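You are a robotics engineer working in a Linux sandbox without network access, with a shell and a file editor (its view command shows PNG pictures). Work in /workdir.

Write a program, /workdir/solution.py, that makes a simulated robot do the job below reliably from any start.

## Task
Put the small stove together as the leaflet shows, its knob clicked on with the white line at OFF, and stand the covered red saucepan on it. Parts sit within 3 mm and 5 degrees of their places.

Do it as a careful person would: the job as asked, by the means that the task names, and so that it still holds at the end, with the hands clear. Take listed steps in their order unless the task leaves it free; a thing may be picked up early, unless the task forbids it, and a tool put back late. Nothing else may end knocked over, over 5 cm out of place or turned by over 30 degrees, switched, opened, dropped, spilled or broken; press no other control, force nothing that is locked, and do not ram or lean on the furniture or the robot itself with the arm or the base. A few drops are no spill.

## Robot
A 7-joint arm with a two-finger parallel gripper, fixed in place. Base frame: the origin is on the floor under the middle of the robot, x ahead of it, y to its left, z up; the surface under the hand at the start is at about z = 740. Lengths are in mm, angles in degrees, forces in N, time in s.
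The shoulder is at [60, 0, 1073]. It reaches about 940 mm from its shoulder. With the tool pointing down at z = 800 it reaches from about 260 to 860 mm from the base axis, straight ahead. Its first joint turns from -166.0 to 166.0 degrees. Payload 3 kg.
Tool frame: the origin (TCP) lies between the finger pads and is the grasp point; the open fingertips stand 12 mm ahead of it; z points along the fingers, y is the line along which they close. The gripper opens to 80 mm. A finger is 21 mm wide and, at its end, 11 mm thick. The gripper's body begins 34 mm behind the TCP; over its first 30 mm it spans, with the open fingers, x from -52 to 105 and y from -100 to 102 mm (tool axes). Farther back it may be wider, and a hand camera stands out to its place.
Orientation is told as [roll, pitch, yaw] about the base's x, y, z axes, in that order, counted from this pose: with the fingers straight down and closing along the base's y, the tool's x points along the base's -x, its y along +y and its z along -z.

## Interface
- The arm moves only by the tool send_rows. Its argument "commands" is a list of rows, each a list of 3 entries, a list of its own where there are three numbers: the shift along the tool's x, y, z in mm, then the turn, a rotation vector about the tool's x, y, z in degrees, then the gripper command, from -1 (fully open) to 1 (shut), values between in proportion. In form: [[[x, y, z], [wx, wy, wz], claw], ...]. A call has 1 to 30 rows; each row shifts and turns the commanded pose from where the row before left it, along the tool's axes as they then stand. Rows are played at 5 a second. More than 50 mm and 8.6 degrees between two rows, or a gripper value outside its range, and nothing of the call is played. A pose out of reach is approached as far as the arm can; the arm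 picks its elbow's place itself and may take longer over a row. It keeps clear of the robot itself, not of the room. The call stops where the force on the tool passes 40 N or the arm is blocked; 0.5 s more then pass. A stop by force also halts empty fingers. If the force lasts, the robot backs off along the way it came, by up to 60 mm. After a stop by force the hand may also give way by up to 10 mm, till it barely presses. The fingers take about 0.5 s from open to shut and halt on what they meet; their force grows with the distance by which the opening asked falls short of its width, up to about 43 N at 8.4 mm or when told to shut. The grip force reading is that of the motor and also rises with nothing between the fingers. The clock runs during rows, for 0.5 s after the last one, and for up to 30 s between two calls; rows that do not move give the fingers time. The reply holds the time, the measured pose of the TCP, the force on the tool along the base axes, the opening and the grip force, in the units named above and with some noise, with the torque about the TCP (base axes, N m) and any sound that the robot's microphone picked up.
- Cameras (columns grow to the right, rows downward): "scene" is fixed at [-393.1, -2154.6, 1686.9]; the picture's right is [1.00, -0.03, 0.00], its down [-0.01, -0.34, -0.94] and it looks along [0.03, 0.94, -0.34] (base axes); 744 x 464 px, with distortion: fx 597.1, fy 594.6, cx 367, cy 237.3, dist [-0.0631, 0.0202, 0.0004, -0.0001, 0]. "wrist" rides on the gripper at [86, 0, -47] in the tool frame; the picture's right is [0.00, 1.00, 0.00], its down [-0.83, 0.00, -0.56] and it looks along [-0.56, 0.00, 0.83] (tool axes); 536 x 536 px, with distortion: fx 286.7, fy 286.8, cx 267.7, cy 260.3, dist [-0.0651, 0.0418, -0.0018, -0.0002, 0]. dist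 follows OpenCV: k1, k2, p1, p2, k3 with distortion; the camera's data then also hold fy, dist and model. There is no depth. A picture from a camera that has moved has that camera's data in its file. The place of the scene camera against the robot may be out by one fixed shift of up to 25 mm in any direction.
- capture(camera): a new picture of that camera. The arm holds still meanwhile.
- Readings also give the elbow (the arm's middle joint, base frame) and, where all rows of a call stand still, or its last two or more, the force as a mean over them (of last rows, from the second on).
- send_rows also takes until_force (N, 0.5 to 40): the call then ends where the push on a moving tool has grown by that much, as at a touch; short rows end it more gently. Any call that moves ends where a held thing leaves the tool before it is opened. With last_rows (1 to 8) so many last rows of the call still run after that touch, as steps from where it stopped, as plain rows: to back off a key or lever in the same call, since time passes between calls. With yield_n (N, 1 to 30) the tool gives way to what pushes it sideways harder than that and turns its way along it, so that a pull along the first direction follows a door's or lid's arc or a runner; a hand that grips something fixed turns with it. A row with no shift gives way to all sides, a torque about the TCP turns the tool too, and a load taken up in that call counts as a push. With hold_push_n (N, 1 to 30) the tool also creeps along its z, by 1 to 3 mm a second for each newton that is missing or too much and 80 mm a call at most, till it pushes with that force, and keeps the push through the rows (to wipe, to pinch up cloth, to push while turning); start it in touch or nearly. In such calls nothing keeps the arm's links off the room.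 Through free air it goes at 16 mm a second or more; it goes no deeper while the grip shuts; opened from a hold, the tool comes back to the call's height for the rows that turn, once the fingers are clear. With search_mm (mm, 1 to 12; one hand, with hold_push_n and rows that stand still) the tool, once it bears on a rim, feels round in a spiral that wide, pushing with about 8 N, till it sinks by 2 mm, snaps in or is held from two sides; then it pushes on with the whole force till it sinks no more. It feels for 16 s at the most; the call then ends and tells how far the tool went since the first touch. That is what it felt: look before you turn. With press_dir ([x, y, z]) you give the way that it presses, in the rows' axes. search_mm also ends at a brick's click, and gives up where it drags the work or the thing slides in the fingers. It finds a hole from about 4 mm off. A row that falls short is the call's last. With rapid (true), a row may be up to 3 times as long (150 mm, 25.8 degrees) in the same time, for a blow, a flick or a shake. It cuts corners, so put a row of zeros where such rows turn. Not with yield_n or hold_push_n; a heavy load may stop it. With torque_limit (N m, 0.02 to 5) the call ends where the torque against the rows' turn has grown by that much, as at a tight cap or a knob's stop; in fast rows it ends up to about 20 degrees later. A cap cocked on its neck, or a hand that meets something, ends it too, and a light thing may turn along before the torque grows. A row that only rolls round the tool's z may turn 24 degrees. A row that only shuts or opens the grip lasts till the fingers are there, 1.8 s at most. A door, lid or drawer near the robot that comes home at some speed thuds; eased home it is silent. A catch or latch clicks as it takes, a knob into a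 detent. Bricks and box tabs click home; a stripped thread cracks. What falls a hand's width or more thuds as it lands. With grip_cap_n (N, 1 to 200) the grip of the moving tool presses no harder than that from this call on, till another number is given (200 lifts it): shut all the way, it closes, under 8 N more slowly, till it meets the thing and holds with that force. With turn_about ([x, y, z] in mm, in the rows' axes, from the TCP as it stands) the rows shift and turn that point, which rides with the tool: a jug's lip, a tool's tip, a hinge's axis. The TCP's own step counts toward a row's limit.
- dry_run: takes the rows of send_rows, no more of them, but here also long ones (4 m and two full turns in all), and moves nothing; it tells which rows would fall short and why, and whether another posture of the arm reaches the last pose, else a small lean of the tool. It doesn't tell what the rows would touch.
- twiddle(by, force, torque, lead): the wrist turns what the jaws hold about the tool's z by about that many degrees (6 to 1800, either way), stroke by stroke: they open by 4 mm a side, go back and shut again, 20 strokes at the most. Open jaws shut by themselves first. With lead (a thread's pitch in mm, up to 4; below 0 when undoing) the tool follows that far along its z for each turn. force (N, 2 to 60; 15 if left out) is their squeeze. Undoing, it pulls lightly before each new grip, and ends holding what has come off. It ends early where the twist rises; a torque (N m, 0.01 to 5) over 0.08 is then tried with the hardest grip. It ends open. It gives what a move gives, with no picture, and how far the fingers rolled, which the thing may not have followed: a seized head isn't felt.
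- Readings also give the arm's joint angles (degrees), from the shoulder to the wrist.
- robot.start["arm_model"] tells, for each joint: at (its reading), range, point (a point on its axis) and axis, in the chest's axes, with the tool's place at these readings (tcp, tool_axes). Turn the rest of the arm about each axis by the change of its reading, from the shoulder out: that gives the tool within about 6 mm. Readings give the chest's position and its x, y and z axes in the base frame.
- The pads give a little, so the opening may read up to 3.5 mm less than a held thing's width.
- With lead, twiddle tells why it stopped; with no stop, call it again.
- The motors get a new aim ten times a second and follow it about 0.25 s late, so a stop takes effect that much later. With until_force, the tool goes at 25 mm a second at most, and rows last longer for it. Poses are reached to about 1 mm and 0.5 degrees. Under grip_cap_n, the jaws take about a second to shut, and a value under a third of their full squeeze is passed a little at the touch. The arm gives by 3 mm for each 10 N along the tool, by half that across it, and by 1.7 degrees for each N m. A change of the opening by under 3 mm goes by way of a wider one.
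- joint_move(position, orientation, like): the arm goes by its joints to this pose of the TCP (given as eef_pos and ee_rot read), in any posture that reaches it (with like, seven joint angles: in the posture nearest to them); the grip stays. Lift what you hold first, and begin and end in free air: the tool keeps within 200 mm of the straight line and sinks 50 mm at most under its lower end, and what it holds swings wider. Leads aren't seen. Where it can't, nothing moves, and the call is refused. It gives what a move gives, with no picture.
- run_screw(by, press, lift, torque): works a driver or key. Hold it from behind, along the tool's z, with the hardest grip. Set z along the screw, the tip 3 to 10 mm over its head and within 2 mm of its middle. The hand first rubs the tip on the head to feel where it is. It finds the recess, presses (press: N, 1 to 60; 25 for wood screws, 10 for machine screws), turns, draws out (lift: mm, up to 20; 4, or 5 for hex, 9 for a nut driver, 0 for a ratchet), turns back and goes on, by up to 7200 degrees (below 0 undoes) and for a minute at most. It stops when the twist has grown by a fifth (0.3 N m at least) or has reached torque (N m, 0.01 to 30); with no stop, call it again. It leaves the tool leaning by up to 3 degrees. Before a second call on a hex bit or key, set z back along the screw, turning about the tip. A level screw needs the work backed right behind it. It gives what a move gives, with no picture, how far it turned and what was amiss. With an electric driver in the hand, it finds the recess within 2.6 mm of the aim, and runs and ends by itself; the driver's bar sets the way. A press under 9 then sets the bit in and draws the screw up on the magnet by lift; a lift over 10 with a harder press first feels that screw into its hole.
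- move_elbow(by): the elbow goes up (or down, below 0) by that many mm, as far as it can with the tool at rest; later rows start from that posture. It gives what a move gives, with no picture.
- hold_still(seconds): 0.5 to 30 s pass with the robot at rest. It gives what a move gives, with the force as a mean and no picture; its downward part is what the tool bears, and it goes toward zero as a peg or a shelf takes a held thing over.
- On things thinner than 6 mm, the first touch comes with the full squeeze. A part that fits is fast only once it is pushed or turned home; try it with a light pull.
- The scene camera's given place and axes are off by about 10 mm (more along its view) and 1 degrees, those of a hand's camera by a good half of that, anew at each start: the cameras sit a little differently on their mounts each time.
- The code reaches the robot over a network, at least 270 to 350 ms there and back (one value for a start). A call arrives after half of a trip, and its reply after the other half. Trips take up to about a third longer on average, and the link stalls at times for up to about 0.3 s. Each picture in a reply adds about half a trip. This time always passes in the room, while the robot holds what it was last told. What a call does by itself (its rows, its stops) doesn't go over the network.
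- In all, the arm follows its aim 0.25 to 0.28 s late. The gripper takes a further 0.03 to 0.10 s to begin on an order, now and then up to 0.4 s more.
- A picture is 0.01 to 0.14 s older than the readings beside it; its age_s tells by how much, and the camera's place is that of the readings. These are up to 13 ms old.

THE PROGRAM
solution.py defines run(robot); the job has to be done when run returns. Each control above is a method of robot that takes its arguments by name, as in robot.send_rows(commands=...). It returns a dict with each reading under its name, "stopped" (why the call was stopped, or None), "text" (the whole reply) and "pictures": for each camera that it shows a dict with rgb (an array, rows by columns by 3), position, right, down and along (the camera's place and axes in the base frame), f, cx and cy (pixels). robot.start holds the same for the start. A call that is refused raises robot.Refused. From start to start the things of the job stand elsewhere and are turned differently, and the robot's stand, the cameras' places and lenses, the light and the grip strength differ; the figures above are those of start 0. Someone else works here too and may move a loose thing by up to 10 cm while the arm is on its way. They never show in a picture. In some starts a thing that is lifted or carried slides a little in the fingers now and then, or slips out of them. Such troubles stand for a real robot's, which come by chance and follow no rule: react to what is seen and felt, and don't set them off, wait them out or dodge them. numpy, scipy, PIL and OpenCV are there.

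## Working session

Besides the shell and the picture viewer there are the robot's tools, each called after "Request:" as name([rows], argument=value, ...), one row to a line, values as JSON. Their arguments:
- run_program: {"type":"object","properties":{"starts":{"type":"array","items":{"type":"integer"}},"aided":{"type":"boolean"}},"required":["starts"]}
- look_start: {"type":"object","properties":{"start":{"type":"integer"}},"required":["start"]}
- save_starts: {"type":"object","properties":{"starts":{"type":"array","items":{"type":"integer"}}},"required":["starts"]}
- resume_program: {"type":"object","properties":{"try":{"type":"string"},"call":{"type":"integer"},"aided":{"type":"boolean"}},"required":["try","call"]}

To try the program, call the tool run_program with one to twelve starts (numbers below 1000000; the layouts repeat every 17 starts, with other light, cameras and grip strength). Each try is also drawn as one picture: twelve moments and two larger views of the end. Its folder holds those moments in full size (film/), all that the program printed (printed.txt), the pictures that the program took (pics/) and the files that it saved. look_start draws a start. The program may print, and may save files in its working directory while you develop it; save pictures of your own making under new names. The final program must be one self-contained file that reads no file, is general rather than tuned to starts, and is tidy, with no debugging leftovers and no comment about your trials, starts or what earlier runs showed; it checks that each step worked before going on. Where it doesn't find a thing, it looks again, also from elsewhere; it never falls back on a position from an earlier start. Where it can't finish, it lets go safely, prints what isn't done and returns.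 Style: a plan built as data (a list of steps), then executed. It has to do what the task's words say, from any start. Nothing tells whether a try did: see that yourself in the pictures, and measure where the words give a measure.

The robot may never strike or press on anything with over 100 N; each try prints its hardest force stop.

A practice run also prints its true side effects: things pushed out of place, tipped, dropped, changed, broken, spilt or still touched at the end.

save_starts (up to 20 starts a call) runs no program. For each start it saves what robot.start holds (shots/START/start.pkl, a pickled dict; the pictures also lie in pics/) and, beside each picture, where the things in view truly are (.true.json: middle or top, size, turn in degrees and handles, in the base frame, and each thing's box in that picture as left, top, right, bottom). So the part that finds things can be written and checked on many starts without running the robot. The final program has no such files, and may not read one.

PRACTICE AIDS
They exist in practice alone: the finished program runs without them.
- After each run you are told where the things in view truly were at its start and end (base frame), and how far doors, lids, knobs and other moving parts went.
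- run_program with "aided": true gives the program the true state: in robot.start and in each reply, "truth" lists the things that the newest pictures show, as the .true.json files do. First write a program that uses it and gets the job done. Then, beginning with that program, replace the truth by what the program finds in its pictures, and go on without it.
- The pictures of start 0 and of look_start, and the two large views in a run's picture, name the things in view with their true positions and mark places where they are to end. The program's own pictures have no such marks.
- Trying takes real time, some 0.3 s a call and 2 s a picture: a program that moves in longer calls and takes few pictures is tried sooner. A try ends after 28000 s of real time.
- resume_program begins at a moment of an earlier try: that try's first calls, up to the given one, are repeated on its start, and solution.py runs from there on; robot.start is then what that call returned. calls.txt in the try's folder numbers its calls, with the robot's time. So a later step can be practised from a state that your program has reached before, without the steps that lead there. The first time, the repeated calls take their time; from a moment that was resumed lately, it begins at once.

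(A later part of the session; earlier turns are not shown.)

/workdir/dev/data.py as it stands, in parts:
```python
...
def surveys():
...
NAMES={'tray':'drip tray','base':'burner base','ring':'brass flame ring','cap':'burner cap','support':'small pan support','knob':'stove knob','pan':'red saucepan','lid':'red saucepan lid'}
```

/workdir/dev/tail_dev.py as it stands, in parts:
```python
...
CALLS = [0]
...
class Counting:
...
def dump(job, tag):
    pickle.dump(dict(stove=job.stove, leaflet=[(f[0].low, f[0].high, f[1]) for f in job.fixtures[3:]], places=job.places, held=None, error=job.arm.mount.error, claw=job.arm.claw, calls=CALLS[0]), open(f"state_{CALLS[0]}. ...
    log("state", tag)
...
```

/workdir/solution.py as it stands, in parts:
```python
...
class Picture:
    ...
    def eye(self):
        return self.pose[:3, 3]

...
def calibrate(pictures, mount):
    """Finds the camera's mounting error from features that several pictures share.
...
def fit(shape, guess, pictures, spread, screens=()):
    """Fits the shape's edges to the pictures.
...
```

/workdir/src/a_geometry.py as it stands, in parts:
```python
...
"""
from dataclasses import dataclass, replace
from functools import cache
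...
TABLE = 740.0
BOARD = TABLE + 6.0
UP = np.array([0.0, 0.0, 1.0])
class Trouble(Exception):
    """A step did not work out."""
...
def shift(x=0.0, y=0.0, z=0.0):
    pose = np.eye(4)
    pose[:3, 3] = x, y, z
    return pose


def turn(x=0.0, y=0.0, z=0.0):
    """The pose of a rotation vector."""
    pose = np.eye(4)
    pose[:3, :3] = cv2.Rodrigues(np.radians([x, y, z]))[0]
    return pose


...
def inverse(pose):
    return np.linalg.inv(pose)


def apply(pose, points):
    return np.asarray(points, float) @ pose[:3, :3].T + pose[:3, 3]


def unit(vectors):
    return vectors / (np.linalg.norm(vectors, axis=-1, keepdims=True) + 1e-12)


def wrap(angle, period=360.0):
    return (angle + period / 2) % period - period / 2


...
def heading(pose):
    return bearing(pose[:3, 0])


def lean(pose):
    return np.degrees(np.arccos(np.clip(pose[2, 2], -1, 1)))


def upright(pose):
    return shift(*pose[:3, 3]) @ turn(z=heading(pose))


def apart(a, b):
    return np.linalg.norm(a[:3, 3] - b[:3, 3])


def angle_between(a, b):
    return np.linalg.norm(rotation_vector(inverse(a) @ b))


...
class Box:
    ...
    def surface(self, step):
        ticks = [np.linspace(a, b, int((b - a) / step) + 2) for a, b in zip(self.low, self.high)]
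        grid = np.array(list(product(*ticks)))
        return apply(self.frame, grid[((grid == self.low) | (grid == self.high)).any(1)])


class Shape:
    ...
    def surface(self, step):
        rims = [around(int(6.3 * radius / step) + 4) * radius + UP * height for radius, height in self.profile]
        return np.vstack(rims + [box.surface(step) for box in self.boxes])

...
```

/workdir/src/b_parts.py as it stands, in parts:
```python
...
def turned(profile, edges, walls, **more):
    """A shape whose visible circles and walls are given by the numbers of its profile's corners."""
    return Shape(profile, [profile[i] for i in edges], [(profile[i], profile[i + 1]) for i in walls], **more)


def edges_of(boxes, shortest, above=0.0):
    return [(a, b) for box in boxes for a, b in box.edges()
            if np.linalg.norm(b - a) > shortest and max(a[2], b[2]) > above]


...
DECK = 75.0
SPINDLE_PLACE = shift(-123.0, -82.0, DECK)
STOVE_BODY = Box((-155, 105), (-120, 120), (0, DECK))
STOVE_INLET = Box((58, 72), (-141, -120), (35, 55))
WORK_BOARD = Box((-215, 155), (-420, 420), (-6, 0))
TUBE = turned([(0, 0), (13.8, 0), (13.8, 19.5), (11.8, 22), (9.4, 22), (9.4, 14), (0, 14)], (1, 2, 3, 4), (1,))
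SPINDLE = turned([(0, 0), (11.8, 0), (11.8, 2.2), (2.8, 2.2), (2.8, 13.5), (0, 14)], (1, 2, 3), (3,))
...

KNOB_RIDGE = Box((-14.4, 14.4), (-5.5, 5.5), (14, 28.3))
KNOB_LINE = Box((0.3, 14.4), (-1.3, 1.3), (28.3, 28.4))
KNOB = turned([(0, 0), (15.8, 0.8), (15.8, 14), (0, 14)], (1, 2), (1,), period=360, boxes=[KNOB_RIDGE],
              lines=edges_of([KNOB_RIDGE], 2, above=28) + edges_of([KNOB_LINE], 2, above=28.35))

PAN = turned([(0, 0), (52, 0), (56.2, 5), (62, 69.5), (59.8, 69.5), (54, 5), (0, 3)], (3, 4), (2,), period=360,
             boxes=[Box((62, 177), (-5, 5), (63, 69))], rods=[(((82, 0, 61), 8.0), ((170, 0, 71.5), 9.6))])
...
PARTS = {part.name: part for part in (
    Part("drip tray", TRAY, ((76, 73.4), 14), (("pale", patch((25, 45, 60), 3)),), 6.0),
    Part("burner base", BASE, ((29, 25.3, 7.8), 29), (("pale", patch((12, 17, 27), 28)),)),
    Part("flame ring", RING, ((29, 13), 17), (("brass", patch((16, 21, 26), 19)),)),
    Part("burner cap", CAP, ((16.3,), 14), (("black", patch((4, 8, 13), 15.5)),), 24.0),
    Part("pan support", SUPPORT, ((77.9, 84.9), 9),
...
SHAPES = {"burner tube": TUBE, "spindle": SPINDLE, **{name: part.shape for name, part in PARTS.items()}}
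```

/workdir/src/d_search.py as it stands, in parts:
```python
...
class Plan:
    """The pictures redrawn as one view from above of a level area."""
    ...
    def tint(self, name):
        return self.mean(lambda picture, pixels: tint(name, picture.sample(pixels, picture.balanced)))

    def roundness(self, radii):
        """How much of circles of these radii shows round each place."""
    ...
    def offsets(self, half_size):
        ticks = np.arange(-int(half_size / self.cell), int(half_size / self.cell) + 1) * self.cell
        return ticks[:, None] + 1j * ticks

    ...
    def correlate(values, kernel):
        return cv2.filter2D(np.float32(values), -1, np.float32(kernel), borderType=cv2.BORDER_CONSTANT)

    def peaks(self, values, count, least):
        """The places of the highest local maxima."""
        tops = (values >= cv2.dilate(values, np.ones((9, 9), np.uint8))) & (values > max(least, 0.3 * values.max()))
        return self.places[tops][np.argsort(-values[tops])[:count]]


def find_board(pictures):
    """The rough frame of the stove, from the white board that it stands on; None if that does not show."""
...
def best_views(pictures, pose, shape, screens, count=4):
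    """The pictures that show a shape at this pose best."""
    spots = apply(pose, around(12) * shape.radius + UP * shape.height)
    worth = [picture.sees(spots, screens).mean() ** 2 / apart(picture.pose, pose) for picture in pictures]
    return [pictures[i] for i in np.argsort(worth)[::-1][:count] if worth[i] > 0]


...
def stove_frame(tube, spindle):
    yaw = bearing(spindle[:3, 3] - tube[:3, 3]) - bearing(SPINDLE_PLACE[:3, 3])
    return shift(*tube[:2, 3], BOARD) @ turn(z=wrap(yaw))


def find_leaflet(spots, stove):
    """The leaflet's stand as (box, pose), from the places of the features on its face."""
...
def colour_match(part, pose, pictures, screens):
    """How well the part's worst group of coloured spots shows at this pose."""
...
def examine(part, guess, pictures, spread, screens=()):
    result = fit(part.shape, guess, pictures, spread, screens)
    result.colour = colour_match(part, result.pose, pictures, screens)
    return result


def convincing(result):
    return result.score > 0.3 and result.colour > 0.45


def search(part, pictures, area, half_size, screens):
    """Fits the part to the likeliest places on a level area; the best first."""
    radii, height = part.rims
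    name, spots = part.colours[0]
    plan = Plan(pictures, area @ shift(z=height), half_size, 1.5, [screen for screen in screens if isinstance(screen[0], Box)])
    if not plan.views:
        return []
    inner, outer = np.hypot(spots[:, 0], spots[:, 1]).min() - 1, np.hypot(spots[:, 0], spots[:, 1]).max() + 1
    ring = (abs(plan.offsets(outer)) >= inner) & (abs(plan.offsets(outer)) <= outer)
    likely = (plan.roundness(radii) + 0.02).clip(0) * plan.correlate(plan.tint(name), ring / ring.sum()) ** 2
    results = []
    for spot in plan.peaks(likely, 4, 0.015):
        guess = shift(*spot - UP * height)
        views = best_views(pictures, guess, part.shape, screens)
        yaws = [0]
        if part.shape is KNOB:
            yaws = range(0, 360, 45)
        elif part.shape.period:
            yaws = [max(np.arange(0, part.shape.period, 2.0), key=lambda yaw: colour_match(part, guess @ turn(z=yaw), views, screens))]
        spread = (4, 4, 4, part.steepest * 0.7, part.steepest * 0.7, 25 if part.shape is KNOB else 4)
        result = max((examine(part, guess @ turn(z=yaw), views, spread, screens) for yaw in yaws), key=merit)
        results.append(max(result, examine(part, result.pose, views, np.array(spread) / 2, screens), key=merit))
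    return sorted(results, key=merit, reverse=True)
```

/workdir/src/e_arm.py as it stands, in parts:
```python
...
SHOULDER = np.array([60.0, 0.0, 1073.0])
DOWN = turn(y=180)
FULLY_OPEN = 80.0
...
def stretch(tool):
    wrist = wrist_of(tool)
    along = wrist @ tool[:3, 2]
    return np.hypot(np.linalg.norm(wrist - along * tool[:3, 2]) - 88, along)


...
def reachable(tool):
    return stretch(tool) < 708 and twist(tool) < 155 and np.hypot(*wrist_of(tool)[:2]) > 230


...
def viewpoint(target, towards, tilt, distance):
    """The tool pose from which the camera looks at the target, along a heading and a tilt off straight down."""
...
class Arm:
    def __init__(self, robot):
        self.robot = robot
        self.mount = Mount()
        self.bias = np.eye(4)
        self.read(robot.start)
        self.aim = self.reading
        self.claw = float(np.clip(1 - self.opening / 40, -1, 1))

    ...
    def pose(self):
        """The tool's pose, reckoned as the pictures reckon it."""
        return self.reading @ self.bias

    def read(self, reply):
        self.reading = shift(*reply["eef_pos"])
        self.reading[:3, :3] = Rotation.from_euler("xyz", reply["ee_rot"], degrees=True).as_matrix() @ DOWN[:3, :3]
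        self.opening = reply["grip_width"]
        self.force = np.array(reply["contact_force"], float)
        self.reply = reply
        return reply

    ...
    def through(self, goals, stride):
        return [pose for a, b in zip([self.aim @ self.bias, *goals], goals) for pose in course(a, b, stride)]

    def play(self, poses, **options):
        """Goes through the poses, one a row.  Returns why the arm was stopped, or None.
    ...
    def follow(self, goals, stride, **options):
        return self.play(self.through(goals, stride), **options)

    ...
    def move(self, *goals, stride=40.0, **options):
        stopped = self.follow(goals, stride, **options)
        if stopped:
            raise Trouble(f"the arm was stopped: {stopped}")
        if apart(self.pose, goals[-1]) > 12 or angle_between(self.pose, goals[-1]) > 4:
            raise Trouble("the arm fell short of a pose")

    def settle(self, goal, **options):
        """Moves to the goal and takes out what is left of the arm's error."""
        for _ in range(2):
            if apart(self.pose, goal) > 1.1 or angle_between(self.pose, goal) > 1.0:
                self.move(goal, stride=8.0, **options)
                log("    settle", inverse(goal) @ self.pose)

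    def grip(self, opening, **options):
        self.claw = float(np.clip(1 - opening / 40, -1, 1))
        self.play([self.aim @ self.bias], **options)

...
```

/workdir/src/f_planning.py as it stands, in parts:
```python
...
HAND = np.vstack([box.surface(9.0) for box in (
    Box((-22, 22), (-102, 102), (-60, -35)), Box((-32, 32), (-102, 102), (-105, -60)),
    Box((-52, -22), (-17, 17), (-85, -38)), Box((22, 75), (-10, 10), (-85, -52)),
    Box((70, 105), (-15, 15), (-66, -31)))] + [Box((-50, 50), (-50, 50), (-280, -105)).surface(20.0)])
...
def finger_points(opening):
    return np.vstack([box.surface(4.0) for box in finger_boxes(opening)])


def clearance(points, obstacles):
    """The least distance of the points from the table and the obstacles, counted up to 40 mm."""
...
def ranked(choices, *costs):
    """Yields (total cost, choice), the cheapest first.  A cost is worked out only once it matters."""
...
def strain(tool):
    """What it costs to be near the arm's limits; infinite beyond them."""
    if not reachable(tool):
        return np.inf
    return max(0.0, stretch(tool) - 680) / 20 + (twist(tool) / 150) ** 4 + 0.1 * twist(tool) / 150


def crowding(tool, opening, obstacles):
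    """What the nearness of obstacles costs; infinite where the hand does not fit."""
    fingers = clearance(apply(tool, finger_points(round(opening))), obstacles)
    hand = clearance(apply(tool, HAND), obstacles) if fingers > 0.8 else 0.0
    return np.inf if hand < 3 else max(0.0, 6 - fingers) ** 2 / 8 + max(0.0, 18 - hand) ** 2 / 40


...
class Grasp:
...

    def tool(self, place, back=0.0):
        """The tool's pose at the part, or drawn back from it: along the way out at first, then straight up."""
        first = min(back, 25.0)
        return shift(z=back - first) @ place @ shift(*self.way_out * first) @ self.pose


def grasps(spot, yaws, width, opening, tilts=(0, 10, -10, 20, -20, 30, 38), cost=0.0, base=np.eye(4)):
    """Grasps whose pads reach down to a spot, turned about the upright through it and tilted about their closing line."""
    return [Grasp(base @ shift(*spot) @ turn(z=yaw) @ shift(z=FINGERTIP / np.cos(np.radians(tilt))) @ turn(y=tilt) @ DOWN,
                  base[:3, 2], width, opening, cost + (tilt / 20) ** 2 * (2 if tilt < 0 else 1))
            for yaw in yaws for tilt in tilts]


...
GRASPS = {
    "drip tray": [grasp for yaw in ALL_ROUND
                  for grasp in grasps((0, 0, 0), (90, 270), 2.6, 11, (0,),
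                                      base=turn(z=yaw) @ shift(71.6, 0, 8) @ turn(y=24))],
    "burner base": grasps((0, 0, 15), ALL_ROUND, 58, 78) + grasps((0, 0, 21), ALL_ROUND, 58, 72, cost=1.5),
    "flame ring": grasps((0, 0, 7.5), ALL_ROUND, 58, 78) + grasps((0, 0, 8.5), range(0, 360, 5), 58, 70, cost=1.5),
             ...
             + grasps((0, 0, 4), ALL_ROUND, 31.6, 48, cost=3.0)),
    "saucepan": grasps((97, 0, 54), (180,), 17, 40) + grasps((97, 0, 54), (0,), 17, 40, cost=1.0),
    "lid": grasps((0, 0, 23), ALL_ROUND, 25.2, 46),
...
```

View /workdir/pics/a.png

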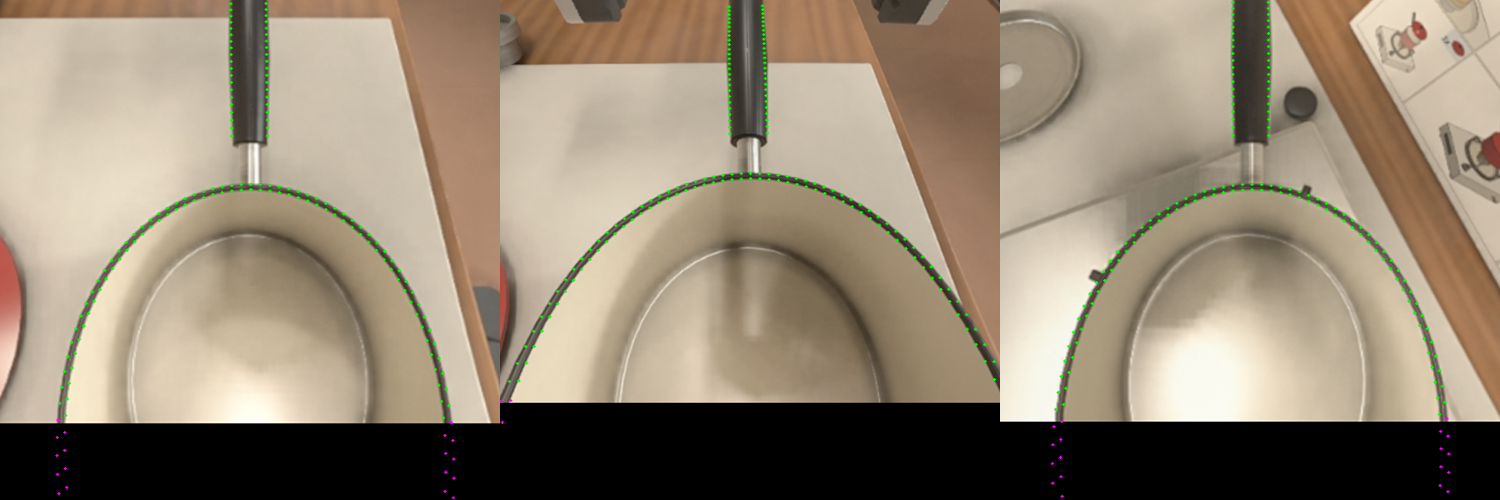

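```bash
cd /workdir; python3 - <<'E'
s=open('src/b_parts.py').read()
s=s.replace('''KNOB_RIDGE = Box((-14.4, 14.4), (-5.5, 5.5), (14, 28.3))
KNOB_LINE = Box((0.3, 14.4), (-1.3, 1.3), (28.3, 28.4))
KNOB = turned([(0, 0), (15.8, 0.8), (15.8, 14), (0, 14)], (1, 2), (1,), period=360, boxes=[KNOB_RIDGE],
              lines=edges_of([KNOB_RIDGE], 2, above=28) + edges_of([KNOB_LINE], 2, above=28.35))''','''KNOB_RIDGE = Box((-14.4, 14.4), (-4.9, 4.9), (14, 28))
KNOB_LINE = Box((0.3, 14.6), (-1.45, 1.45), (28.3, 28.4))
KNOB = turned([(0, 0), (15.8, 0.6), (15.8, 14.3), (0, 14.3)], (1, 2), (1,), period=360, boxes=[KNOB_RIDGE],
              lines=edges_of([KNOB_RIDGE], 2, above=20) + edges_of([KNOB_LINE], 2, above=28.35))''')
s=s.replace("(59.8, 69.5), (54, 5), (0, 3)], (3, 4), (2,)","(59.8, 69.5), (53.7, 3.5), (0, 3.5)], (3, 4, 5), (2,)")
open('src/b_parts.py','w').write(s)

s=open('src/d_search.py').read()
a=s.index("def search(")
s=s[:a]+'''def identify(part, guess, pictures, screens):
    """Fits the part round a rough place, whichever way it is turned."""
    yaws = [0]
    if part.shape is KNOB:
        yaws = range(0, 360, 30)
    elif part.shape.period:
        yaws = [max(np.arange(0, part.shape.period, 2.0),
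                    key=lambda yaw: colour_match(part, guess @ turn(z=yaw), pictures, screens))]
    spread = np.array([4, 4, 4, part.steepest * 0.7, part.steepest * 0.7, 15 if part.shape is KNOB else 4])
    result = max((examine(part, guess @ turn(z=yaw), pictures, spread, screens) for yaw in yaws), key=merit)
    again = [examine(part, result.pose, pictures, spread * scale, screens) for scale in (0.8, 0.4)]
    return max(result, *again, key=merit)


def search(part, pictures, area, half_size, screens):
    """Fits the part to the likeliest places on a level area; the best first."""
    radii, height = part.rims
    name, spots = part.colours[0]
    plan = Plan(pictures, area @ shift(z=height), half_size, 1.5, [screen for screen in screens if isinstance(screen[0], Box)])
    if not plan.views:
        return []
    inner, outer = np.hypot(spots[:, 0], spots[:, 1]).min() - 1, np.hypot(spots[:, 0], spots[:, 1]).max() + 1
    ring = (abs(plan.offsets(outer)) >= inner) & (abs(plan.offsets(outer)) <= outer)
    likely = (plan.roundness(radii) + 0.02).clip(0) * plan.correlate(plan.tint(name), ring / ring.sum()) ** 2
    results = []
    for spot in plan.peaks(likely, 4, 0.015):
        guess = shift(*spot - UP * height)
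        results.append(identify(part, guess, best_views(pictures, guess, part.shape, screens), screens))
        if results[-1].score > 0.62 and results[-1].colour > 0.75:
            break
    return sorted(results, key=merit, reverse=True)
'''
open('src/d_search.py','w').write(s)

s=open('src/e_arm.py').read()
s=s.replace('''        self.force = np.array(reply["contact_force"], float)
        self.reply = reply
''','''        self.force = np.array(reply["contact_force"], float)
        self.sounds += str(reply.get("heard", ""))
''').replace('''        self.bias = np.eye(4)
''','''        self.bias = np.eye(4)
        self.sounds = ""
''')
open('src/e_arm.py','w').write(s)
E
cat > src/g_job.py <<'E'


# ---------------------------------------------------------------- the plan

@dataclass(eq=False)
class Step:
    """Puts a part onto something.

    height is that of the seated part above it, depth how far the part slides in on the way there, heading the
    way it is to point in the stove's frame, and snaps whether it has to be pushed home.
    """
    part: str
    onto: str
    height: float
    depth: float
    heading: float = None
    snaps: bool = False


PLAN = [
    Step("drip tray", onto="burner tube", height=0.0, depth=22.0),
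    Step("burner base", onto="burner tube", height=4.0, depth=18.0),
    Step("flame ring", onto="burner base", height=24.0, depth=6.0),
    Step("burner cap", onto="flame ring", height=14.0, depth=6.0),
    Step("pan support", onto="drip tray", height=0.0, depth=14.0, heading=45.0),
    Step("knob", onto="spindle", height=2.2, depth=12.0, heading=0.0, snaps=True),
    Step("saucepan", onto="pan support", height=64.0, depth=3.0, heading=70.0),
    Step("lid", onto="saucepan", height=62.5, depth=7.0),
]

# Views as (x, y, heading, tilt, distance) in the stove's frame.
SURVEY = [(20, -350, -60, 12, 400), (0, -300, 0, 34, 400), (20, 0, 0, 34, 430), (0, 300, 0, 34, 400),
          (0, 350, 70, 12, 400), (50, 100, 110, 30, 430), (100, 0, 180, 12, 430), (80, -200, 130, 25, 430)]
SEARCH_ORDER = ("saucepan", "lid", "pan support", "drip tray", "burner base", "flame ring", "knob", "burner cap")
ATTEMPTS = 8
HOVER = 130.0
REGRASP_COST = 12.0
CLOSE_MATCH = 0.4


def log(*words):
    print(*words)


# ---------------------------------------------------------------- the job

class Job:
    """Knows where the things are, and has the arm look at them and handle them."""

    def __init__(self, robot):
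        self.arm = Arm(robot)
        self.stove = None
        self.fixtures = []
        self.places = {}
        self.last_seen = {}
        self.held = None

    # ------------------------------------------------------------ moving about

    def obstacles(self, *without):
        return self.fixtures + [(SHAPES[name], pose) for name, pose in self.places.items() if name not in without]

    def room(self, tool):
        """The free space round the hand, and what it holds, at this pose."""
        points = [HAND, finger_points(round(self.arm.opening))]
        if self.held:
            name, grasp = self.held
            points.append(apply(inverse(grasp.pose), SHAPES[name].surface(8.0)))
        return clearance(apply(tool, np.vstack(points)), self.obstacles())

    def travel(self, goal):
        """Goes to the goal on the lowest way that is clear."""
        start = self.arm.pose
        needed = min(25.0, self.room(start) - 2, self.room(goal) - 2)
        routes = [[goal]] if apart(start, goal) < 150 else []
        for lift in (0, 40, 80, 140, 220):
            height = max(start[2, 3], goal[2, 3]) + lift
            routes.append([shift(z=height - end[2, 3]) @ end for end in (start, goal) if height > end[2, 3] + 5] + [goal])
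        for route in routes:
            if all(self.room(pose) >= needed for pose in self.arm.through(route, 20.0)):
                return self.arm.move(*route, stride=30.0 if self.held else 45.0)
        raise Trouble("there is no clear way for the hand")

    def look(self, tool):
        self.travel(tool)
        return self.arm.picture()

    def look_from(self, frame, views):
        """Pictures from those of the views that the arm can get to."""
        tools = [viewpoint(apply(frame, (x, y, 0)), heading(frame) + towards, tilt, distance)
                 for x, y, towards, tilt, distance in views]
        return [self.look(tool) for tool in tools if self.room(tool) > 20 and self.arm.can_follow(tool)]

    # ------------------------------------------------------------ finding things

    def find_stove(self):
        arm = self.arm
        arm.grip(FULLY_OPEN)
        arm.move(shift(z=max(0.0, 1150 - arm.pose[2, 3])) @ arm.pose)
        pictures = []
        for azimuths in ((70, 20, -30), (-70, -5, 45, 105)):
            pictures += self.look_from(shift(SHOULDER[0], 0, TABLE),
                                       [(*560 * turn(z=azimuth)[:2, 0], azimuth, 15, 500) for azimuth in azimuths])
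            rough = find_board(pictures)
            if rough is not None:
                pictures += self.look_from(rough, SURVEY)
                features = calibrate(pictures, arm.mount)
                self.stove = find_stove(pictures, rough)
            if self.stove is not None:
                break
        else:
            raise Trouble("the stove is not to be seen")
        self.set_stove(self.stove)
        self.fixtures.append(find_leaflet(features, self.stove))
        for name in SEARCH_ORDER:
            self.find_part(name, pictures, self.stove, (270, 600))

    def set_stove(self, stove):
        self.stove = stove
        self.fixtures[:3] = [(box, stove) for box in (STOVE_BODY, STOVE_INLET, WORK_BOARD)]
        self.places.update({"burner tube": stove @ shift(z=DECK), "spindle": stove @ SPINDLE_PLACE})

    def sharpen(self):
        """Looks at the burner tube from all sides, which tells its place and what is left of the camera's error."""
        tube, mount = self.places["burner tube"], self.arm.mount
        pictures = self.look_from(tube @ shift(z=15), [(0, 0, towards, 34, 150) for towards in (160, 70, -20, -90)])
        fits = [(picture, fit(TUBE, tube, [picture], (2, 2, 0, 0, 0, 0))) for picture in pictures]
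        fits = [(picture, result) for picture, result in fits if result.score > CLOSE_MATCH]
        if len(fits) < 2:
            raise Trouble("the burner tube is not where it was seen")
        slopes = np.vstack([np.c_[np.eye(2), -picture.tool[:2, :2]] for picture, _ in fits])
        x, y, *error = np.linalg.lstsq(slopes, np.concatenate([result.pose[:2, 3] for _, result in fits]), rcond=None)[0]
        mount.error = inverse(Picture.STATED_MOUNT) @ shift(*error) @ Picture.STATED_MOUNT @ mount.error
        tube = shift(x, y, tube[2, 3])
        spindle = tube @ turn(z=heading(self.stove)) @ shift(z=-DECK) @ SPINDLE_PLACE
        pictures = self.look_from(spindle, [(0, 0, towards, 30, 130) for towards in (-60, 30)])
        result = fit(SPINDLE, spindle, pictures, (2, 2, 0.5, 0, 0, 0))
        log("sharpen", np.array(error), result, inverse(spindle) @ result.pose)
        self.set_stove(stove_frame(tube, result.pose if result.score > CLOSE_MATCH else spindle))

    def find_part(self, name, pictures, area, half_size, levels=(-3.0,)):
        results = [result for level in levels
                   for result in search(PARTS[name], pictures, area @ shift(z=level), half_size, self.obstacles())]
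        small = [pose for other, pose in self.places.items() if other in ("knob", "burner cap")]
        results = [result for result in results if convincing(result) and all(apart(result.pose, pose) > 20 for pose in small)]
        if results:
            self.places[name] = max(results, key=merit).pose
            log("found", name, max(results, key=merit), inverse(self.stove) @ self.places[name])

    def lose(self, name):
        if name in self.places:
            self.last_seen[name] = self.places.pop(name)

    def find_again(self, step):
        """Looks for a part round the place where it was seen last, and then everywhere."""
        name = step.part
        levels = (-3.0, DECK + 2, self.seats(step)[0][2, 3] - BOARD)
        self.arm.grip(FULLY_OPEN)
        if name in self.last_seen:
            area = shift(*self.last_seen[name][:2, 3], BOARD) @ turn(z=heading(self.stove))
            pictures = self.look_from(area, [(0, 0, -20, 25, 380), (0, 0, 70, 15, 380), (0, 0, 160, 20, 380)])
            self.find_part(name, pictures, area, (170, 170), levels)
        if name not in self.places:
            self.find_part(name, self.look_from(self.stove, SURVEY), self.stove, (350, 700), levels)
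        if name not in self.places:
            raise Trouble(f"the {name} is not to be seen")

    def measure(self, name, guess, pictures, spread, resting=True):
        """The pose of a part that is expected near the guess; None if the last picture does not show it there."""
        shape, screens = SHAPES[name], self.obstacles(name)
        result = fit(shape, guess, pictures[-1:], spread, screens)
        if result.score > CLOSE_MATCH and len(pictures) > 1:
            joint = fit(shape, result.pose, pictures, spread, screens)
            result, pictures = (joint, pictures) if joint.score > 0.8 * result.score else (result, pictures[-1:])
        if resting and lean(result.pose) < 7:
            middle = shift(z=shape.top / 2)
            level = fit(shape, upright(result.pose @ middle) @ inverse(middle), pictures, (1.5, 1.5, 1, 0, 0, 4), screens)
            result = level if level.score > result.score - 0.05 else result
        log("  measure", name, result, inverse(guess) @ result.pose, round(lean(result.pose), 1))
        return result.pose if result.score > CLOSE_MATCH else None

    # ------------------------------------------------------------ choosing grasps and places

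    def true_seat(self, step):
        """Where the step's part sits on a stove that is put together without any play."""
        below = next((self.true_seat(other) for other in PLAN if other.part == step.onto), self.places.get(step.onto))
        return shift(*below[:3, 3] + UP * step.height) @ turn(z=heading(self.stove) + (step.heading or 0.0))

    def seats(self, step):
        """The poses in which to put the step's part: on what is below it, drawn towards its true seat."""
        seat = self.true_seat(step)
        offset = (self.places.get(step.onto, seat)[:3, 3] - seat[:3, 3]) * [1, 1, 0]
        seat = shift(*offset - unit(offset) * min(0.8, np.linalg.norm(offset) / 2)) @ seat
        return [seat @ turn(z=yaw) for yaw in np.arange(0, 360, SHAPES[step.part].period or 15)]

    def sits(self, step, within):
        """Whether the part was in its place when it was last measured."""
        if step.part not in self.places or step.onto not in self.places:
            return False
        place, period = self.places[step.part], SHAPES[step.part].period
        error = inverse(self.true_seat(step)) @ place
        off = max(np.hypot(*error[:2, 3]), np.hypot(*(place - self.places[step.onto])[:2, 3]))
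        twisted = abs(wrap(heading(error), period)) if period else 0.0
        return max(off, abs(error[2, 3])) < within and max(lean(error), twisted) < within * 5 / 3

    def free_places(self, name):
        """Poses on the board in which a part would stand clear of all else."""
        shape, others = SHAPES[name], self.obstacles(name)

        def space(spot):
            gaps = [apart(spot, pose) - SHAPES[other].span for other, pose in self.places.items()]
            return min(STOVE_BODY.distance(apply(inverse(self.stove), spot[:3, 3])), *gaps, 130) - 0.02 * stretch(spot @ DOWN)

        spots = [self.stove @ shift(x, y) for x in range(-170, 71, 30) for y in range(-360, 361, 30)
                 if max(abs(x + 30) - 185, abs(y) - 420) < -shape.radius - 15]
        places = [spot @ turn(z=yaw) for spot in sorted(spots, key=space)[-8:] for yaw in range(0, 360, 30)]
        return [place for place in places if clearance(apply(shift(z=15) @ place, shape.surface(10.0)), others) > 10]

    def suitable(self, name, places, grasp):
        """Yields (cost, place) for the places where a part can be put down from this grasp, the best first."""
        others = self.obstacles(name)
        return ranked(places, lambda place: strain(grasp.tool(place)),
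                      lambda place: crowding(shift(z=2) @ grasp.tool(place), grasp.width + 6, others))

    def choose_grasp(self, step):
        name = step.part
        place, others, seats = self.places[name], self.obstacles(name), self.seats(step)

        def way_cost(grasp):
            way = [grasp.tool(place, back) for back in (12, 25, 50, HOVER)]
            return 0.0 if all(reachable(tool) and clearance(apply(tool, HAND), others) > 3 for tool in way) else np.inf

        def seat_cost(grasp):
            return min(REGRASP_COST, next(self.suitable(name, seats, grasp), [np.inf])[0])

        choices = ranked(GRASPS[name], lambda grasp: grasp.cost, lambda grasp: strain(grasp.tool(place)),
                         lambda grasp: crowding(grasp.tool(place), grasp.opening, others), way_cost, seat_cost)
        for cost, grasp in islice(choices, 25):
            if self.arm.can_follow(grasp.tool(place, HOVER), grasp.tool(place)):
                log("grasp", name, round(cost, 2), place @ grasp.pose @ DOWN)
                return grasp
        raise Trouble(f"the hand cannot get at the {name}")

    def choose_place(self, places, most=np.inf):
        """The best of the places for the held part that the arm can get to; None if there is none."""
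        name, grasp = self.held
        for cost, place in islice(self.suitable(name, places, grasp), 10):
            if cost < most and self.arm.can_follow(grasp.tool(place, HOVER), grasp.tool(place)):
                return place
        return None

    # ------------------------------------------------------------ handling

    def approach(self, step):
        """Brings the open fingers round the step's part, checking on the way that it is still there."""
        name, arm = step.part, self.arm
        if name not in self.places:
            self.find_again(step)
        grasp, expected = self.choose_grasp(step), self.places[name]
        arm.grip(FULLY_OPEN)
        pictures = [self.look(grasp.tool(expected, HOVER))]
        if SHAPES[name] is KNOB:
            self.places[name] = identify(PARTS[name], expected, pictures, self.obstacles(name)).pose
        place = self.confirm(name, pictures, (3, 3, 1.5, 4, 4, 6))
        if apart(place, expected) > 5 or angle_between(place, expected) > 8:
            raise Trouble(f"the {name} lies otherwise than it seemed")
        arm.move(grasp.tool(place, 55), stride=12.0)
        place = self.confirm(name, pictures + [arm.picture()], (2, 2, 1.5, 4, 4, 4))
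        arm.grip(grasp.opening)
        arm.move(grasp.tool(place, 25), stride=5.0, until_force=8)
        arm.settle(grasp.tool(place, 25))
        stopped = arm.follow([grasp.tool(place)], 2.5, until_force=5)
        log("  at grasp", stopped and stopped[:18], inverse(grasp.tool(place)) @ arm.pose)
        if apart(arm.pose, grasp.tool(place)) > 3:
            raise Trouble(f"the hand met something on its way to the {name}")
        self.confirm(name, [arm.picture()], (1.5, 1.5, 1, 2, 2, 2))
        return grasp

    def confirm(self, name, pictures, spread):
        place = self.measure(name, self.places[name], pictures, spread)
        if place is None:
            self.lose(name)
            raise Trouble(f"the {name} is not where it was")
        self.places[name] = place
        return place

    def pick(self, step):
        name, arm = step.part, self.arm
        grasp = self.approach(step)
        tool = arm.pose
        arm.grip(0)
        log("  gripped", arm.opening, arm.force, inverse(tool) @ arm.pose)
        if not grasp.fits(arm.opening):
            raise Trouble(f"the fingers did not close on the {name}")
        self.held = (name, replace(grasp, pose=inverse(self.places.pop(name)) @ tool))
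        arm.move(shift(z=25) @ tool, stride=5.0)
        arm.move(shift(z=HOVER) @ tool, stride=25.0)
        self.look_at_held()

    def look_at_held(self):
        """Takes a picture and measures in it how the part sits in the fingers."""
        name, grasp = self.held
        picture = self.arm.picture()
        for spread in ((2.5, 2.5, 2.5, 6, 6, 4), (6, 6, 6, 15, 15, 10)):
            place = self.measure(name, picture.tool @ inverse(grasp.pose), [picture], spread, resting=False)
            if place is not None:
                self.held = (name, replace(grasp, pose=inverse(place) @ picture.tool))
                picture.carried = [(SHAPES[name], place)]
                return picture
        raise Trouble(f"the {name} is not in the fingers as it was")

    def over(self, place, height):
        return shift(z=height) @ place @ self.held[1].pose

    def lower(self, place, depth):
        """Lowers the held part into a place until it touches down."""
        self.arm.move(self.over(place, depth + 6), stride=5.0, until_force=6)
        self.arm.settle(self.over(place, depth + 6))
        stopped = self.arm.follow([self.over(place, -6)], 1.2, until_force=4)
        log("  down", stopped and stopped[:18], self.arm.force, inverse(place) @ self.arm.pose @ inverse(self.held[1].pose))

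    def let_go(self):
        """Opens the fingers, draws back and measures where the part has come to lie."""
        (name, grasp), arm = self.held, self.arm
        place = self.places[name] = arm.pose @ inverse(grasp.pose)
        self.held = None
        arm.grip(min(grasp.opening, grasp.width + 10))
        arm.move(grasp.tool(place, 25), stride=5.0)
        arm.move(grasp.tool(place, 55), stride=15.0)
        arm.grip(FULLY_OPEN)
        self.confirm(name, [arm.picture(), self.look(grasp.tool(place, HOVER))], (2, 2, 2, 3, 3, 3))

    def set_aside(self):
        place = self.choose_place(self.free_places(self.held[0]))
        if place is None:
            raise Trouble(f"there is no room to put the {self.held[0]} down")
        self.travel(self.over(place, 60))
        with suppress(Trouble):
            self.look_at_held()
        self.lower(place, 20)
        self.let_go()

    def put_on(self, step):
        arm = self.arm
        seat = self.choose_place(self.seats(step), REGRASP_COST + 3)
        if seat is None:
            return self.set_aside()
        aside = unit(self.over(seat, 0)[:3, 0] * [1, 1, 0])
        pictures = []
        for back, height in ((50, 70), (20, 35)):
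            view = self.over(seat, step.depth + height)
            self.travel(shift(*-aside * back) @ view if arm.can_follow(shift(*-aside * back) @ view) else view)
            pictures.append(self.look_at_held())
        guess = self.places[step.onto]
        result = fit(SHAPES[step.onto], guess, pictures, (1.5, 1.5, 0.5, 0.3, 0.3, 1), self.obstacles(step.onto))
        log("  target", step.onto, result, inverse(guess) @ result.pose)
        if result.score > CLOSE_MATCH and result.points > 60:
            self.places[step.onto] = result.pose
        seat = shift(*self.seats(step)[0][:3, 3] - seat[:3, 3]) @ seat
        arm.sounds = ""
        self.lower(seat, step.depth)
        if step.snaps:
            arm.follow([self.over(seat, -6)], 0.7, until_force=12)
            log("  press", arm.sounds, inverse(seat) @ arm.pose @ inverse(self.held[1].pose))
        if not self.held[1].fits(arm.opening):
            raise Trouble(f"the {step.part} has left the fingers")
        if abs((arm.pose - self.over(seat, 0))[2, 3]) > 3.5:
            raise Trouble(f"the {step.part} did not go into its place")
        self.let_go()
        log("  seated", inverse(self.true_seat(step)) @ self.places[step.part])

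    def recover(self):
        """After a mishap, gets the hand into free air and takes stock of what it holds."""
        arm = self.arm
        if self.held and not self.held[1].fits(arm.opening):
            name, grasp = self.held
            self.last_seen[name] = arm.pose @ inverse(grasp.pose)
            self.held = None
        if not self.held:
            arm.grip(arm.opening + 10)
        if self.room(arm.pose) < 35:
            arm.follow([shift(z=25) @ arm.pose], 5.0)
            arm.follow([shift(z=45) @ arm.pose], 15.0)

    # ------------------------------------------------------------ carrying out the plan

    def carry_out(self, step):
        for attempt in range(ATTEMPTS):
            try:
                if self.held and attempt % 3 == 0:
                    self.set_aside()
                if not self.held:
                    self.pick(step)
                self.put_on(step)
            except Trouble as trouble:
                log(f"TROUBLE {step.part}: {trouble}")
                self.recover()
            if self.sits(step, 2.9 if step.snaps or attempt > 1 else 2.2):
                return
        raise Trouble(f"the {step.part} could not be put in its place")

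    def withdraw(self):
        """Puts down what is still held and takes the hand well clear."""
        with suppress(Trouble):
            if self.held:
                self.set_aside()
        self.arm.follow([shift(z=max(0.0, 1120 - self.arm.pose[2, 3])) @ self.arm.pose], 25.0)
E
cat > src/z_run.py <<'E'


def run(robot):
    job = Job(robot)
    try:
        job.find_stove()
        job.sharpen()
        for step in PLAN:
            job.carry_out(step)
    except Trouble as trouble:
        print(f"Stopped: {trouble}.")
    job.withdraw()
    left = [step.part for step in PLAN if job.stove is None or not job.sits(step, 3.0)]
    print(f"Not in place: {', '.join(left)}." if left else "The stove is put together and the covered saucepan stands on it.")
E
python3 - <<'E'
s=open('/workdir/src/f_planning.py').read()
s=s.replace('''    def tool(self, place''','''    def fits(self, opening):
        """Whether the shut fingers stand as far apart as they do on the part."""
        return max(0.6, self.width - 6) < opening < self.width + 3.5

    def tool(self, place''').replace('(180,), 17, 40) + grasps((97, 0, 54), (0,), 17, 40','(180,), 18, 40) + grasps((97, 0, 54), (0,), 18, 40')
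open('/workdir/src/f_planning.py','w').write(s)
E
sed -i 's/^from dataclasses import/from contextlib import suppress\nfrom dataclasses import/' src/a_geometry.py
cat > dev/full.py <<'E'
_lines = []
_log0 = log
def log(*words):
    line = f"#{CALLS[0]} " + " ".join(map(_fmt, words)); _lines.append(line)
    open("log.txt", "w").write("\n".join(_lines) + "\n")
    if words and str(words[0]).startswith("TROUBLE"): print(line[:150])
_carry = Job.carry_out
def _carry2(self, step):
    try: _carry(self, step)
    finally: dump(self, step.part)
Job.carry_out = _carry2
_run = run
def run(robot):
    _run(Counting(robot)); print("cpu", round(time.process_time()))
E
cat > dev/mk.sh <<'E'
#!/bin/bash
# usage: dev/mk.sh [experiment file]
cd /workdir
if [ -n "$1" ]; then cat src/[a-z]_*.py dev/tail_dev.py "$@" > solution.py; else cat src/[a-z]_*.py > solution.py; fi
python3 -m py_compile solution.py && echo ok
E
dev/mk.sh dev/full.py
cat > dev/t9.py <<'E'
exec(open('/workdir/dev/data.py').read())
NM=dict(zip(PARTS,['tray','base','ring','cap','support','knob','pan','lid']))
sel=[int(a) for a in sys.argv[1:]]
class FakeArm:
    opening=80
    def can_follow(s,*g): return True
LOG=[]
def log(*w): LOG.append(w)
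for s,S,P,T,F,pts in surveys():
    if sel and s not in sel: continue
    t=time.time(); j=Job.__new__(Job); j.arm=FakeArm(); j.fixtures=[]; j.places={}; j.held=None
    j.set_stove(find_stove(P,F)); j.fixtures.append(find_leaflet(pts,j.stove)); o=[]
    for n in SEARCH_ORDER:
        j.find_part(n,P,j.stove,(270,600)); tr=T[NAMES[NM[n]]]; part=PARTS[n]
        if n not in j.places: o.append(n+' MISSING'); continue
        f=LOG[-1][2]; c=apply(f.pose,[58*(n=='saucepan'),0,part.shape.top/2+6*(n=='saucepan')]); err=np.linalg.norm(c-tr['centre']); dl=lean(f.pose)-tr['tilt']
        dy=wrap(heading(f.pose)-tr['yaw']-{'knob':90,'pan support':45}.get(n,0),part.shape.period) if part.shape.period else 0
        if err>3 or abs(dl)>4 or abs(dy)>4 or f.score<.55 or f.colour<.7: o.append(f"{NM[n]} {f.score:.2f}/{f.colour:.2f} e{err:.1f} l{lean(f.pose):.0f}/{tr['tilt']} y{dy:.0f}")
    print('==',s,f'{time.time()-t:.0f}s',' | '.join(o)); o=[]; t=time.time()
    pickle.dump((j.stove,j.places,[(j.fixtures[3][0].low,j.fixtures[3][0].high,j.fixtures[3][1])]),open(f'/workdir/dev/lay{s}.pkl','wb'))
    for st in PLAN:
        try:
            g=j.choose_grasp(st); tool=j.places[st.part]@g.pose; sc=next(j.suitable(st.part,j.seats(st),g),[99])[0]
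            o.append(f"{NM[st.part]} {LOG[-1][2]:.1f}/{sc:.1f} t{lean(g.pose@DOWN):.0f}"+(f" w{g.width:.0f}" if st.part=='knob' else ''))
        except Exception as e: o.append(f"{NM[st.part]} FAIL {e}")
        j.places[st.part]=j.true_seat(st)
    print('    ',f'{time.time()-t:.0f}s',' | '.join(o))
E
(python3 dev/t9.py 0 1 2 3 4 5 6 > /tmp/a.txt 2>&1 &  python3 dev/t9.py 7 9 11 12 13 15 > /tmp/b.txt 2>&1; wait); cat /tmp/a.txt /tmp/b.txt
```

```text
ok
Still running in the background as job /tmp/bash_jobs.1000/4346c5ad113f (pid 2833).
```

```bash
cat /tmp/bash_jobs.1000/4346c5ad113f/rc 2>/dev/null; ps aux | grep python | head; echo; cat /tmp/a.txt | head -150; echo ------; cat /tmp/b.txt | head -150
```

```text
agent     2977  0.0  0.0   4320  2652 ?        S    11:22   0:00 grep python

------
```

```bash
cd /workdir; wc -l src/*.py dev/*.py; cat dev/t9.py; cat dev/mk.sh; cat dev/full.py; cat dev/tail_dev.py
```

```text
  198 src/a_geometry.py
   80 src/b_parts.py
  257 src/c_vision.py
  175 src/d_search.py
  139 src/e_arm.py
   93 src/f_planning.py
  407 src/g_job.py
   14 src/z_run.py
   44 dev/ba.py
   56 dev/base.py
    8 dev/close.py
   12 dev/data.py
   14 dev/full.py
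   20 dev/geo.py
   53 dev/lib.py
    7 dev/mont.py
   29 dev/sect.py
   67 dev/survey_prog.py
   12 dev/t1.py
   38 dev/t2.py
   23 dev/t3.py
   15 dev/t4.py
    7 dev/t5.py
    8 dev/t6.py
   24 dev/t7.py
   29 dev/t8.py
   27 dev/t9.py
   42 dev/tail_dev.py
    8 dev/x1.py
    9 dev/x2.py
 1915 total
exec(open('/workdir/dev/data.py').read())
NM=dict(zip(PARTS,['tray','base','ring','cap','support','knob','pan','lid']))
sel=[int(a) for a in sys.argv[1:]]
class FakeArm:
    opening=80
    def can_follow(s,*g): return True
LOG=[]
def log(*w): LOG.append(w)
for s,S,P,T,F,pts in surveys():
    if sel and s not in sel: continue
    t=time.time(); j=Job.__new__(Job); j.arm=FakeArm(); j.fixtures=[]; j.places={}; j.held=None
    j.set_stove(find_stove(P,F)); j.fixtures.append(find_leaflet(pts,j.stove)); o=[]
    for n in SEARCH_ORDER:
        j.find_part(n,P,j.stove,(270,600)); tr=T[NAMES[NM[n]]]; part=PARTS[n]
        if n not in j.places: o.append(n+' MISSING'); continue
        f=LOG[-1][2]; c=apply(f.pose,[58*(n=='saucepan'),0,part.shape.top/2+6*(n=='saucepan')]); err=np.linalg.norm(c-tr['centre']); dl=lean(f.pose)-tr['tilt']
        dy=wrap(heading(f.pose)-tr['yaw']-{'knob':90,'pan support':45}.get(n,0),part.shape.period) if part.shape.period else 0
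        if err>3 or abs(dl)>4 or abs(dy)>4 or f.score<.55 or f.colour<.7: o.append(f"{NM[n]} {f.score:.2f}/{f.colour:.2f} e{err:.1f} l{lean(f.pose):.0f}/{tr['tilt']} y{dy:.0f}")
    print('==',s,f'{time.time()-t:.0f}s',' | '.join(o)); o=[]; t=time.time()
    pickle.dump((j.stove,j.places,[(j.fixtures[3][0].low,j.fixtures[3][0].high,j.fixtures[3][1])]),open(f'/workdir/dev/lay{s}.pkl','wb'))
    for st in PLAN:
        try:
            g=j.choose_grasp(st); tool=j.places[st.part]@g.pose; sc=next(j.suitable(st.part,j.seats(st),g),[99])[0]
            o.append(f"{NM[st.part]} {LOG[-1][2]:.1f}/{sc:.1f} t{lean(g.pose@DOWN):.0f}"+(f" w{g.width:.0f}" if st.part=='knob' else ''))
        except Exception as e: o.append(f"{NM[st.part]} FAIL {e}")
        j.places[st.part]=j.true_seat(st)
    print('    ',f'{time.time()-t:.0f}s',' | '.join(o))
#!/bin/bash
# usage: dev/mk.sh [experiment file]
cd /workdir
if [ -n "$1" ]; then cat src/[a-z]_*.py dev/tail_dev.py "$@" > solution.py; else cat src/[a-z]_*.py > solution.py; fi
python3 -m py_compile solution.py && echo ok
_lines = []
_log0 = log
def log(*words):
    line = f"#{CALLS[0]} " + " ".join(map(_fmt, words)); _lines.append(line)
    open("log.txt", "w").write("\n".join(_lines) + "\n")
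    if words and str(words[0]).startswith("TROUBLE"): print(line[:150])
_carry = Job.carry_out
def _carry2(self, step):
    try: _carry(self, step)
    finally: dump(self, step.part)
Job.carry_out = _carry2
_run = run
def run(robot):
    _run(Counting(robot)); print("cpu", round(time.process_time()))


# ================= development only
import pickle, time, traceback
np.set_printoptions(precision=2, suppress=True, linewidth=200)
def _fmt(w):
    if isinstance(w, Fit): return f"[s{w.score:.2f} c{w.colour:.2f} n{w.points}]"
    if isinstance(w, np.ndarray) and w.shape == (4, 4): return f"({' '.join(f'{v:.1f}' for v in w[:3,3])}|{' '.join(f'{v:.1f}' for v in rotation_vector(w))})"
    if isinstance(w, np.ndarray): return "[" + " ".join(f"{v:.1f}" for v in w) + "]"
    return str(w)[:400]
CALLS = [0]
def log(*words): print(f"#{CALLS[0]}", *map(_fmt, words))
class Counting:
    def __init__(s, r): s._r = r; s.start = r.start; s.Refused = r.Refused
    def __getattr__(s, n):
        def f(**k):
            CALLS[0] += 1
            return getattr(s._r, n)(**k)
        return f
def dump(job, tag):
    pickle.dump(dict(stove=job.stove, leaflet=[(f[0].low, f[0].high, f[1]) for f in job.fixtures[3:]], places=job.places, held=None, error=job.arm.mount.error, claw=job.arm.claw, calls=CALLS[0]), open(f"state_{CALLS[0]}.pkl", "wb"))
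    log("state", tag)
def load(job, path):
    d = pickle.load(open(path, "rb"))
    job.stove, job.places, job.held, job.arm.mount.error, job.arm.claw = d["stove"], d["places"], d["held"], d["error"], d["claw"]
    job.fixtures = [(box, job.stove) for box in (STOVE_BODY, STOVE_INLET, WORK_BOARD)] + [(Box(*zip(a, b)), p) for a, b, p in d["leaflet"]]
    CALLS[0] = d["calls"]
def tries(job, f, *a):
    for k in range(3):
        try: return f(*a)
        except Trouble as t:
            log('TROUBLE', t)
            if job.held: raise
            job.arm.grip(job.arm.opening+10); job.arm.move(shift(z=60) @ job.arm.pose); job.arm.grip(80)
FITS = []
_measure = Job.measure
def _recording(self, name, guess, pictures, spread, *more, **k):
    r = _measure(self, name, guess, pictures, spread, *more, **k)
    FITS.append(dict(call=CALLS[0], name=name, guess=guess, spread=spread, pose=r, pics=[(p.stated[:3, 3], p.opening) for p in pictures], error=self.arm.mount.error))
    pickle.dump(FITS, open("fits.pkl", "wb"))
    return r
Job.measure = _recording
```

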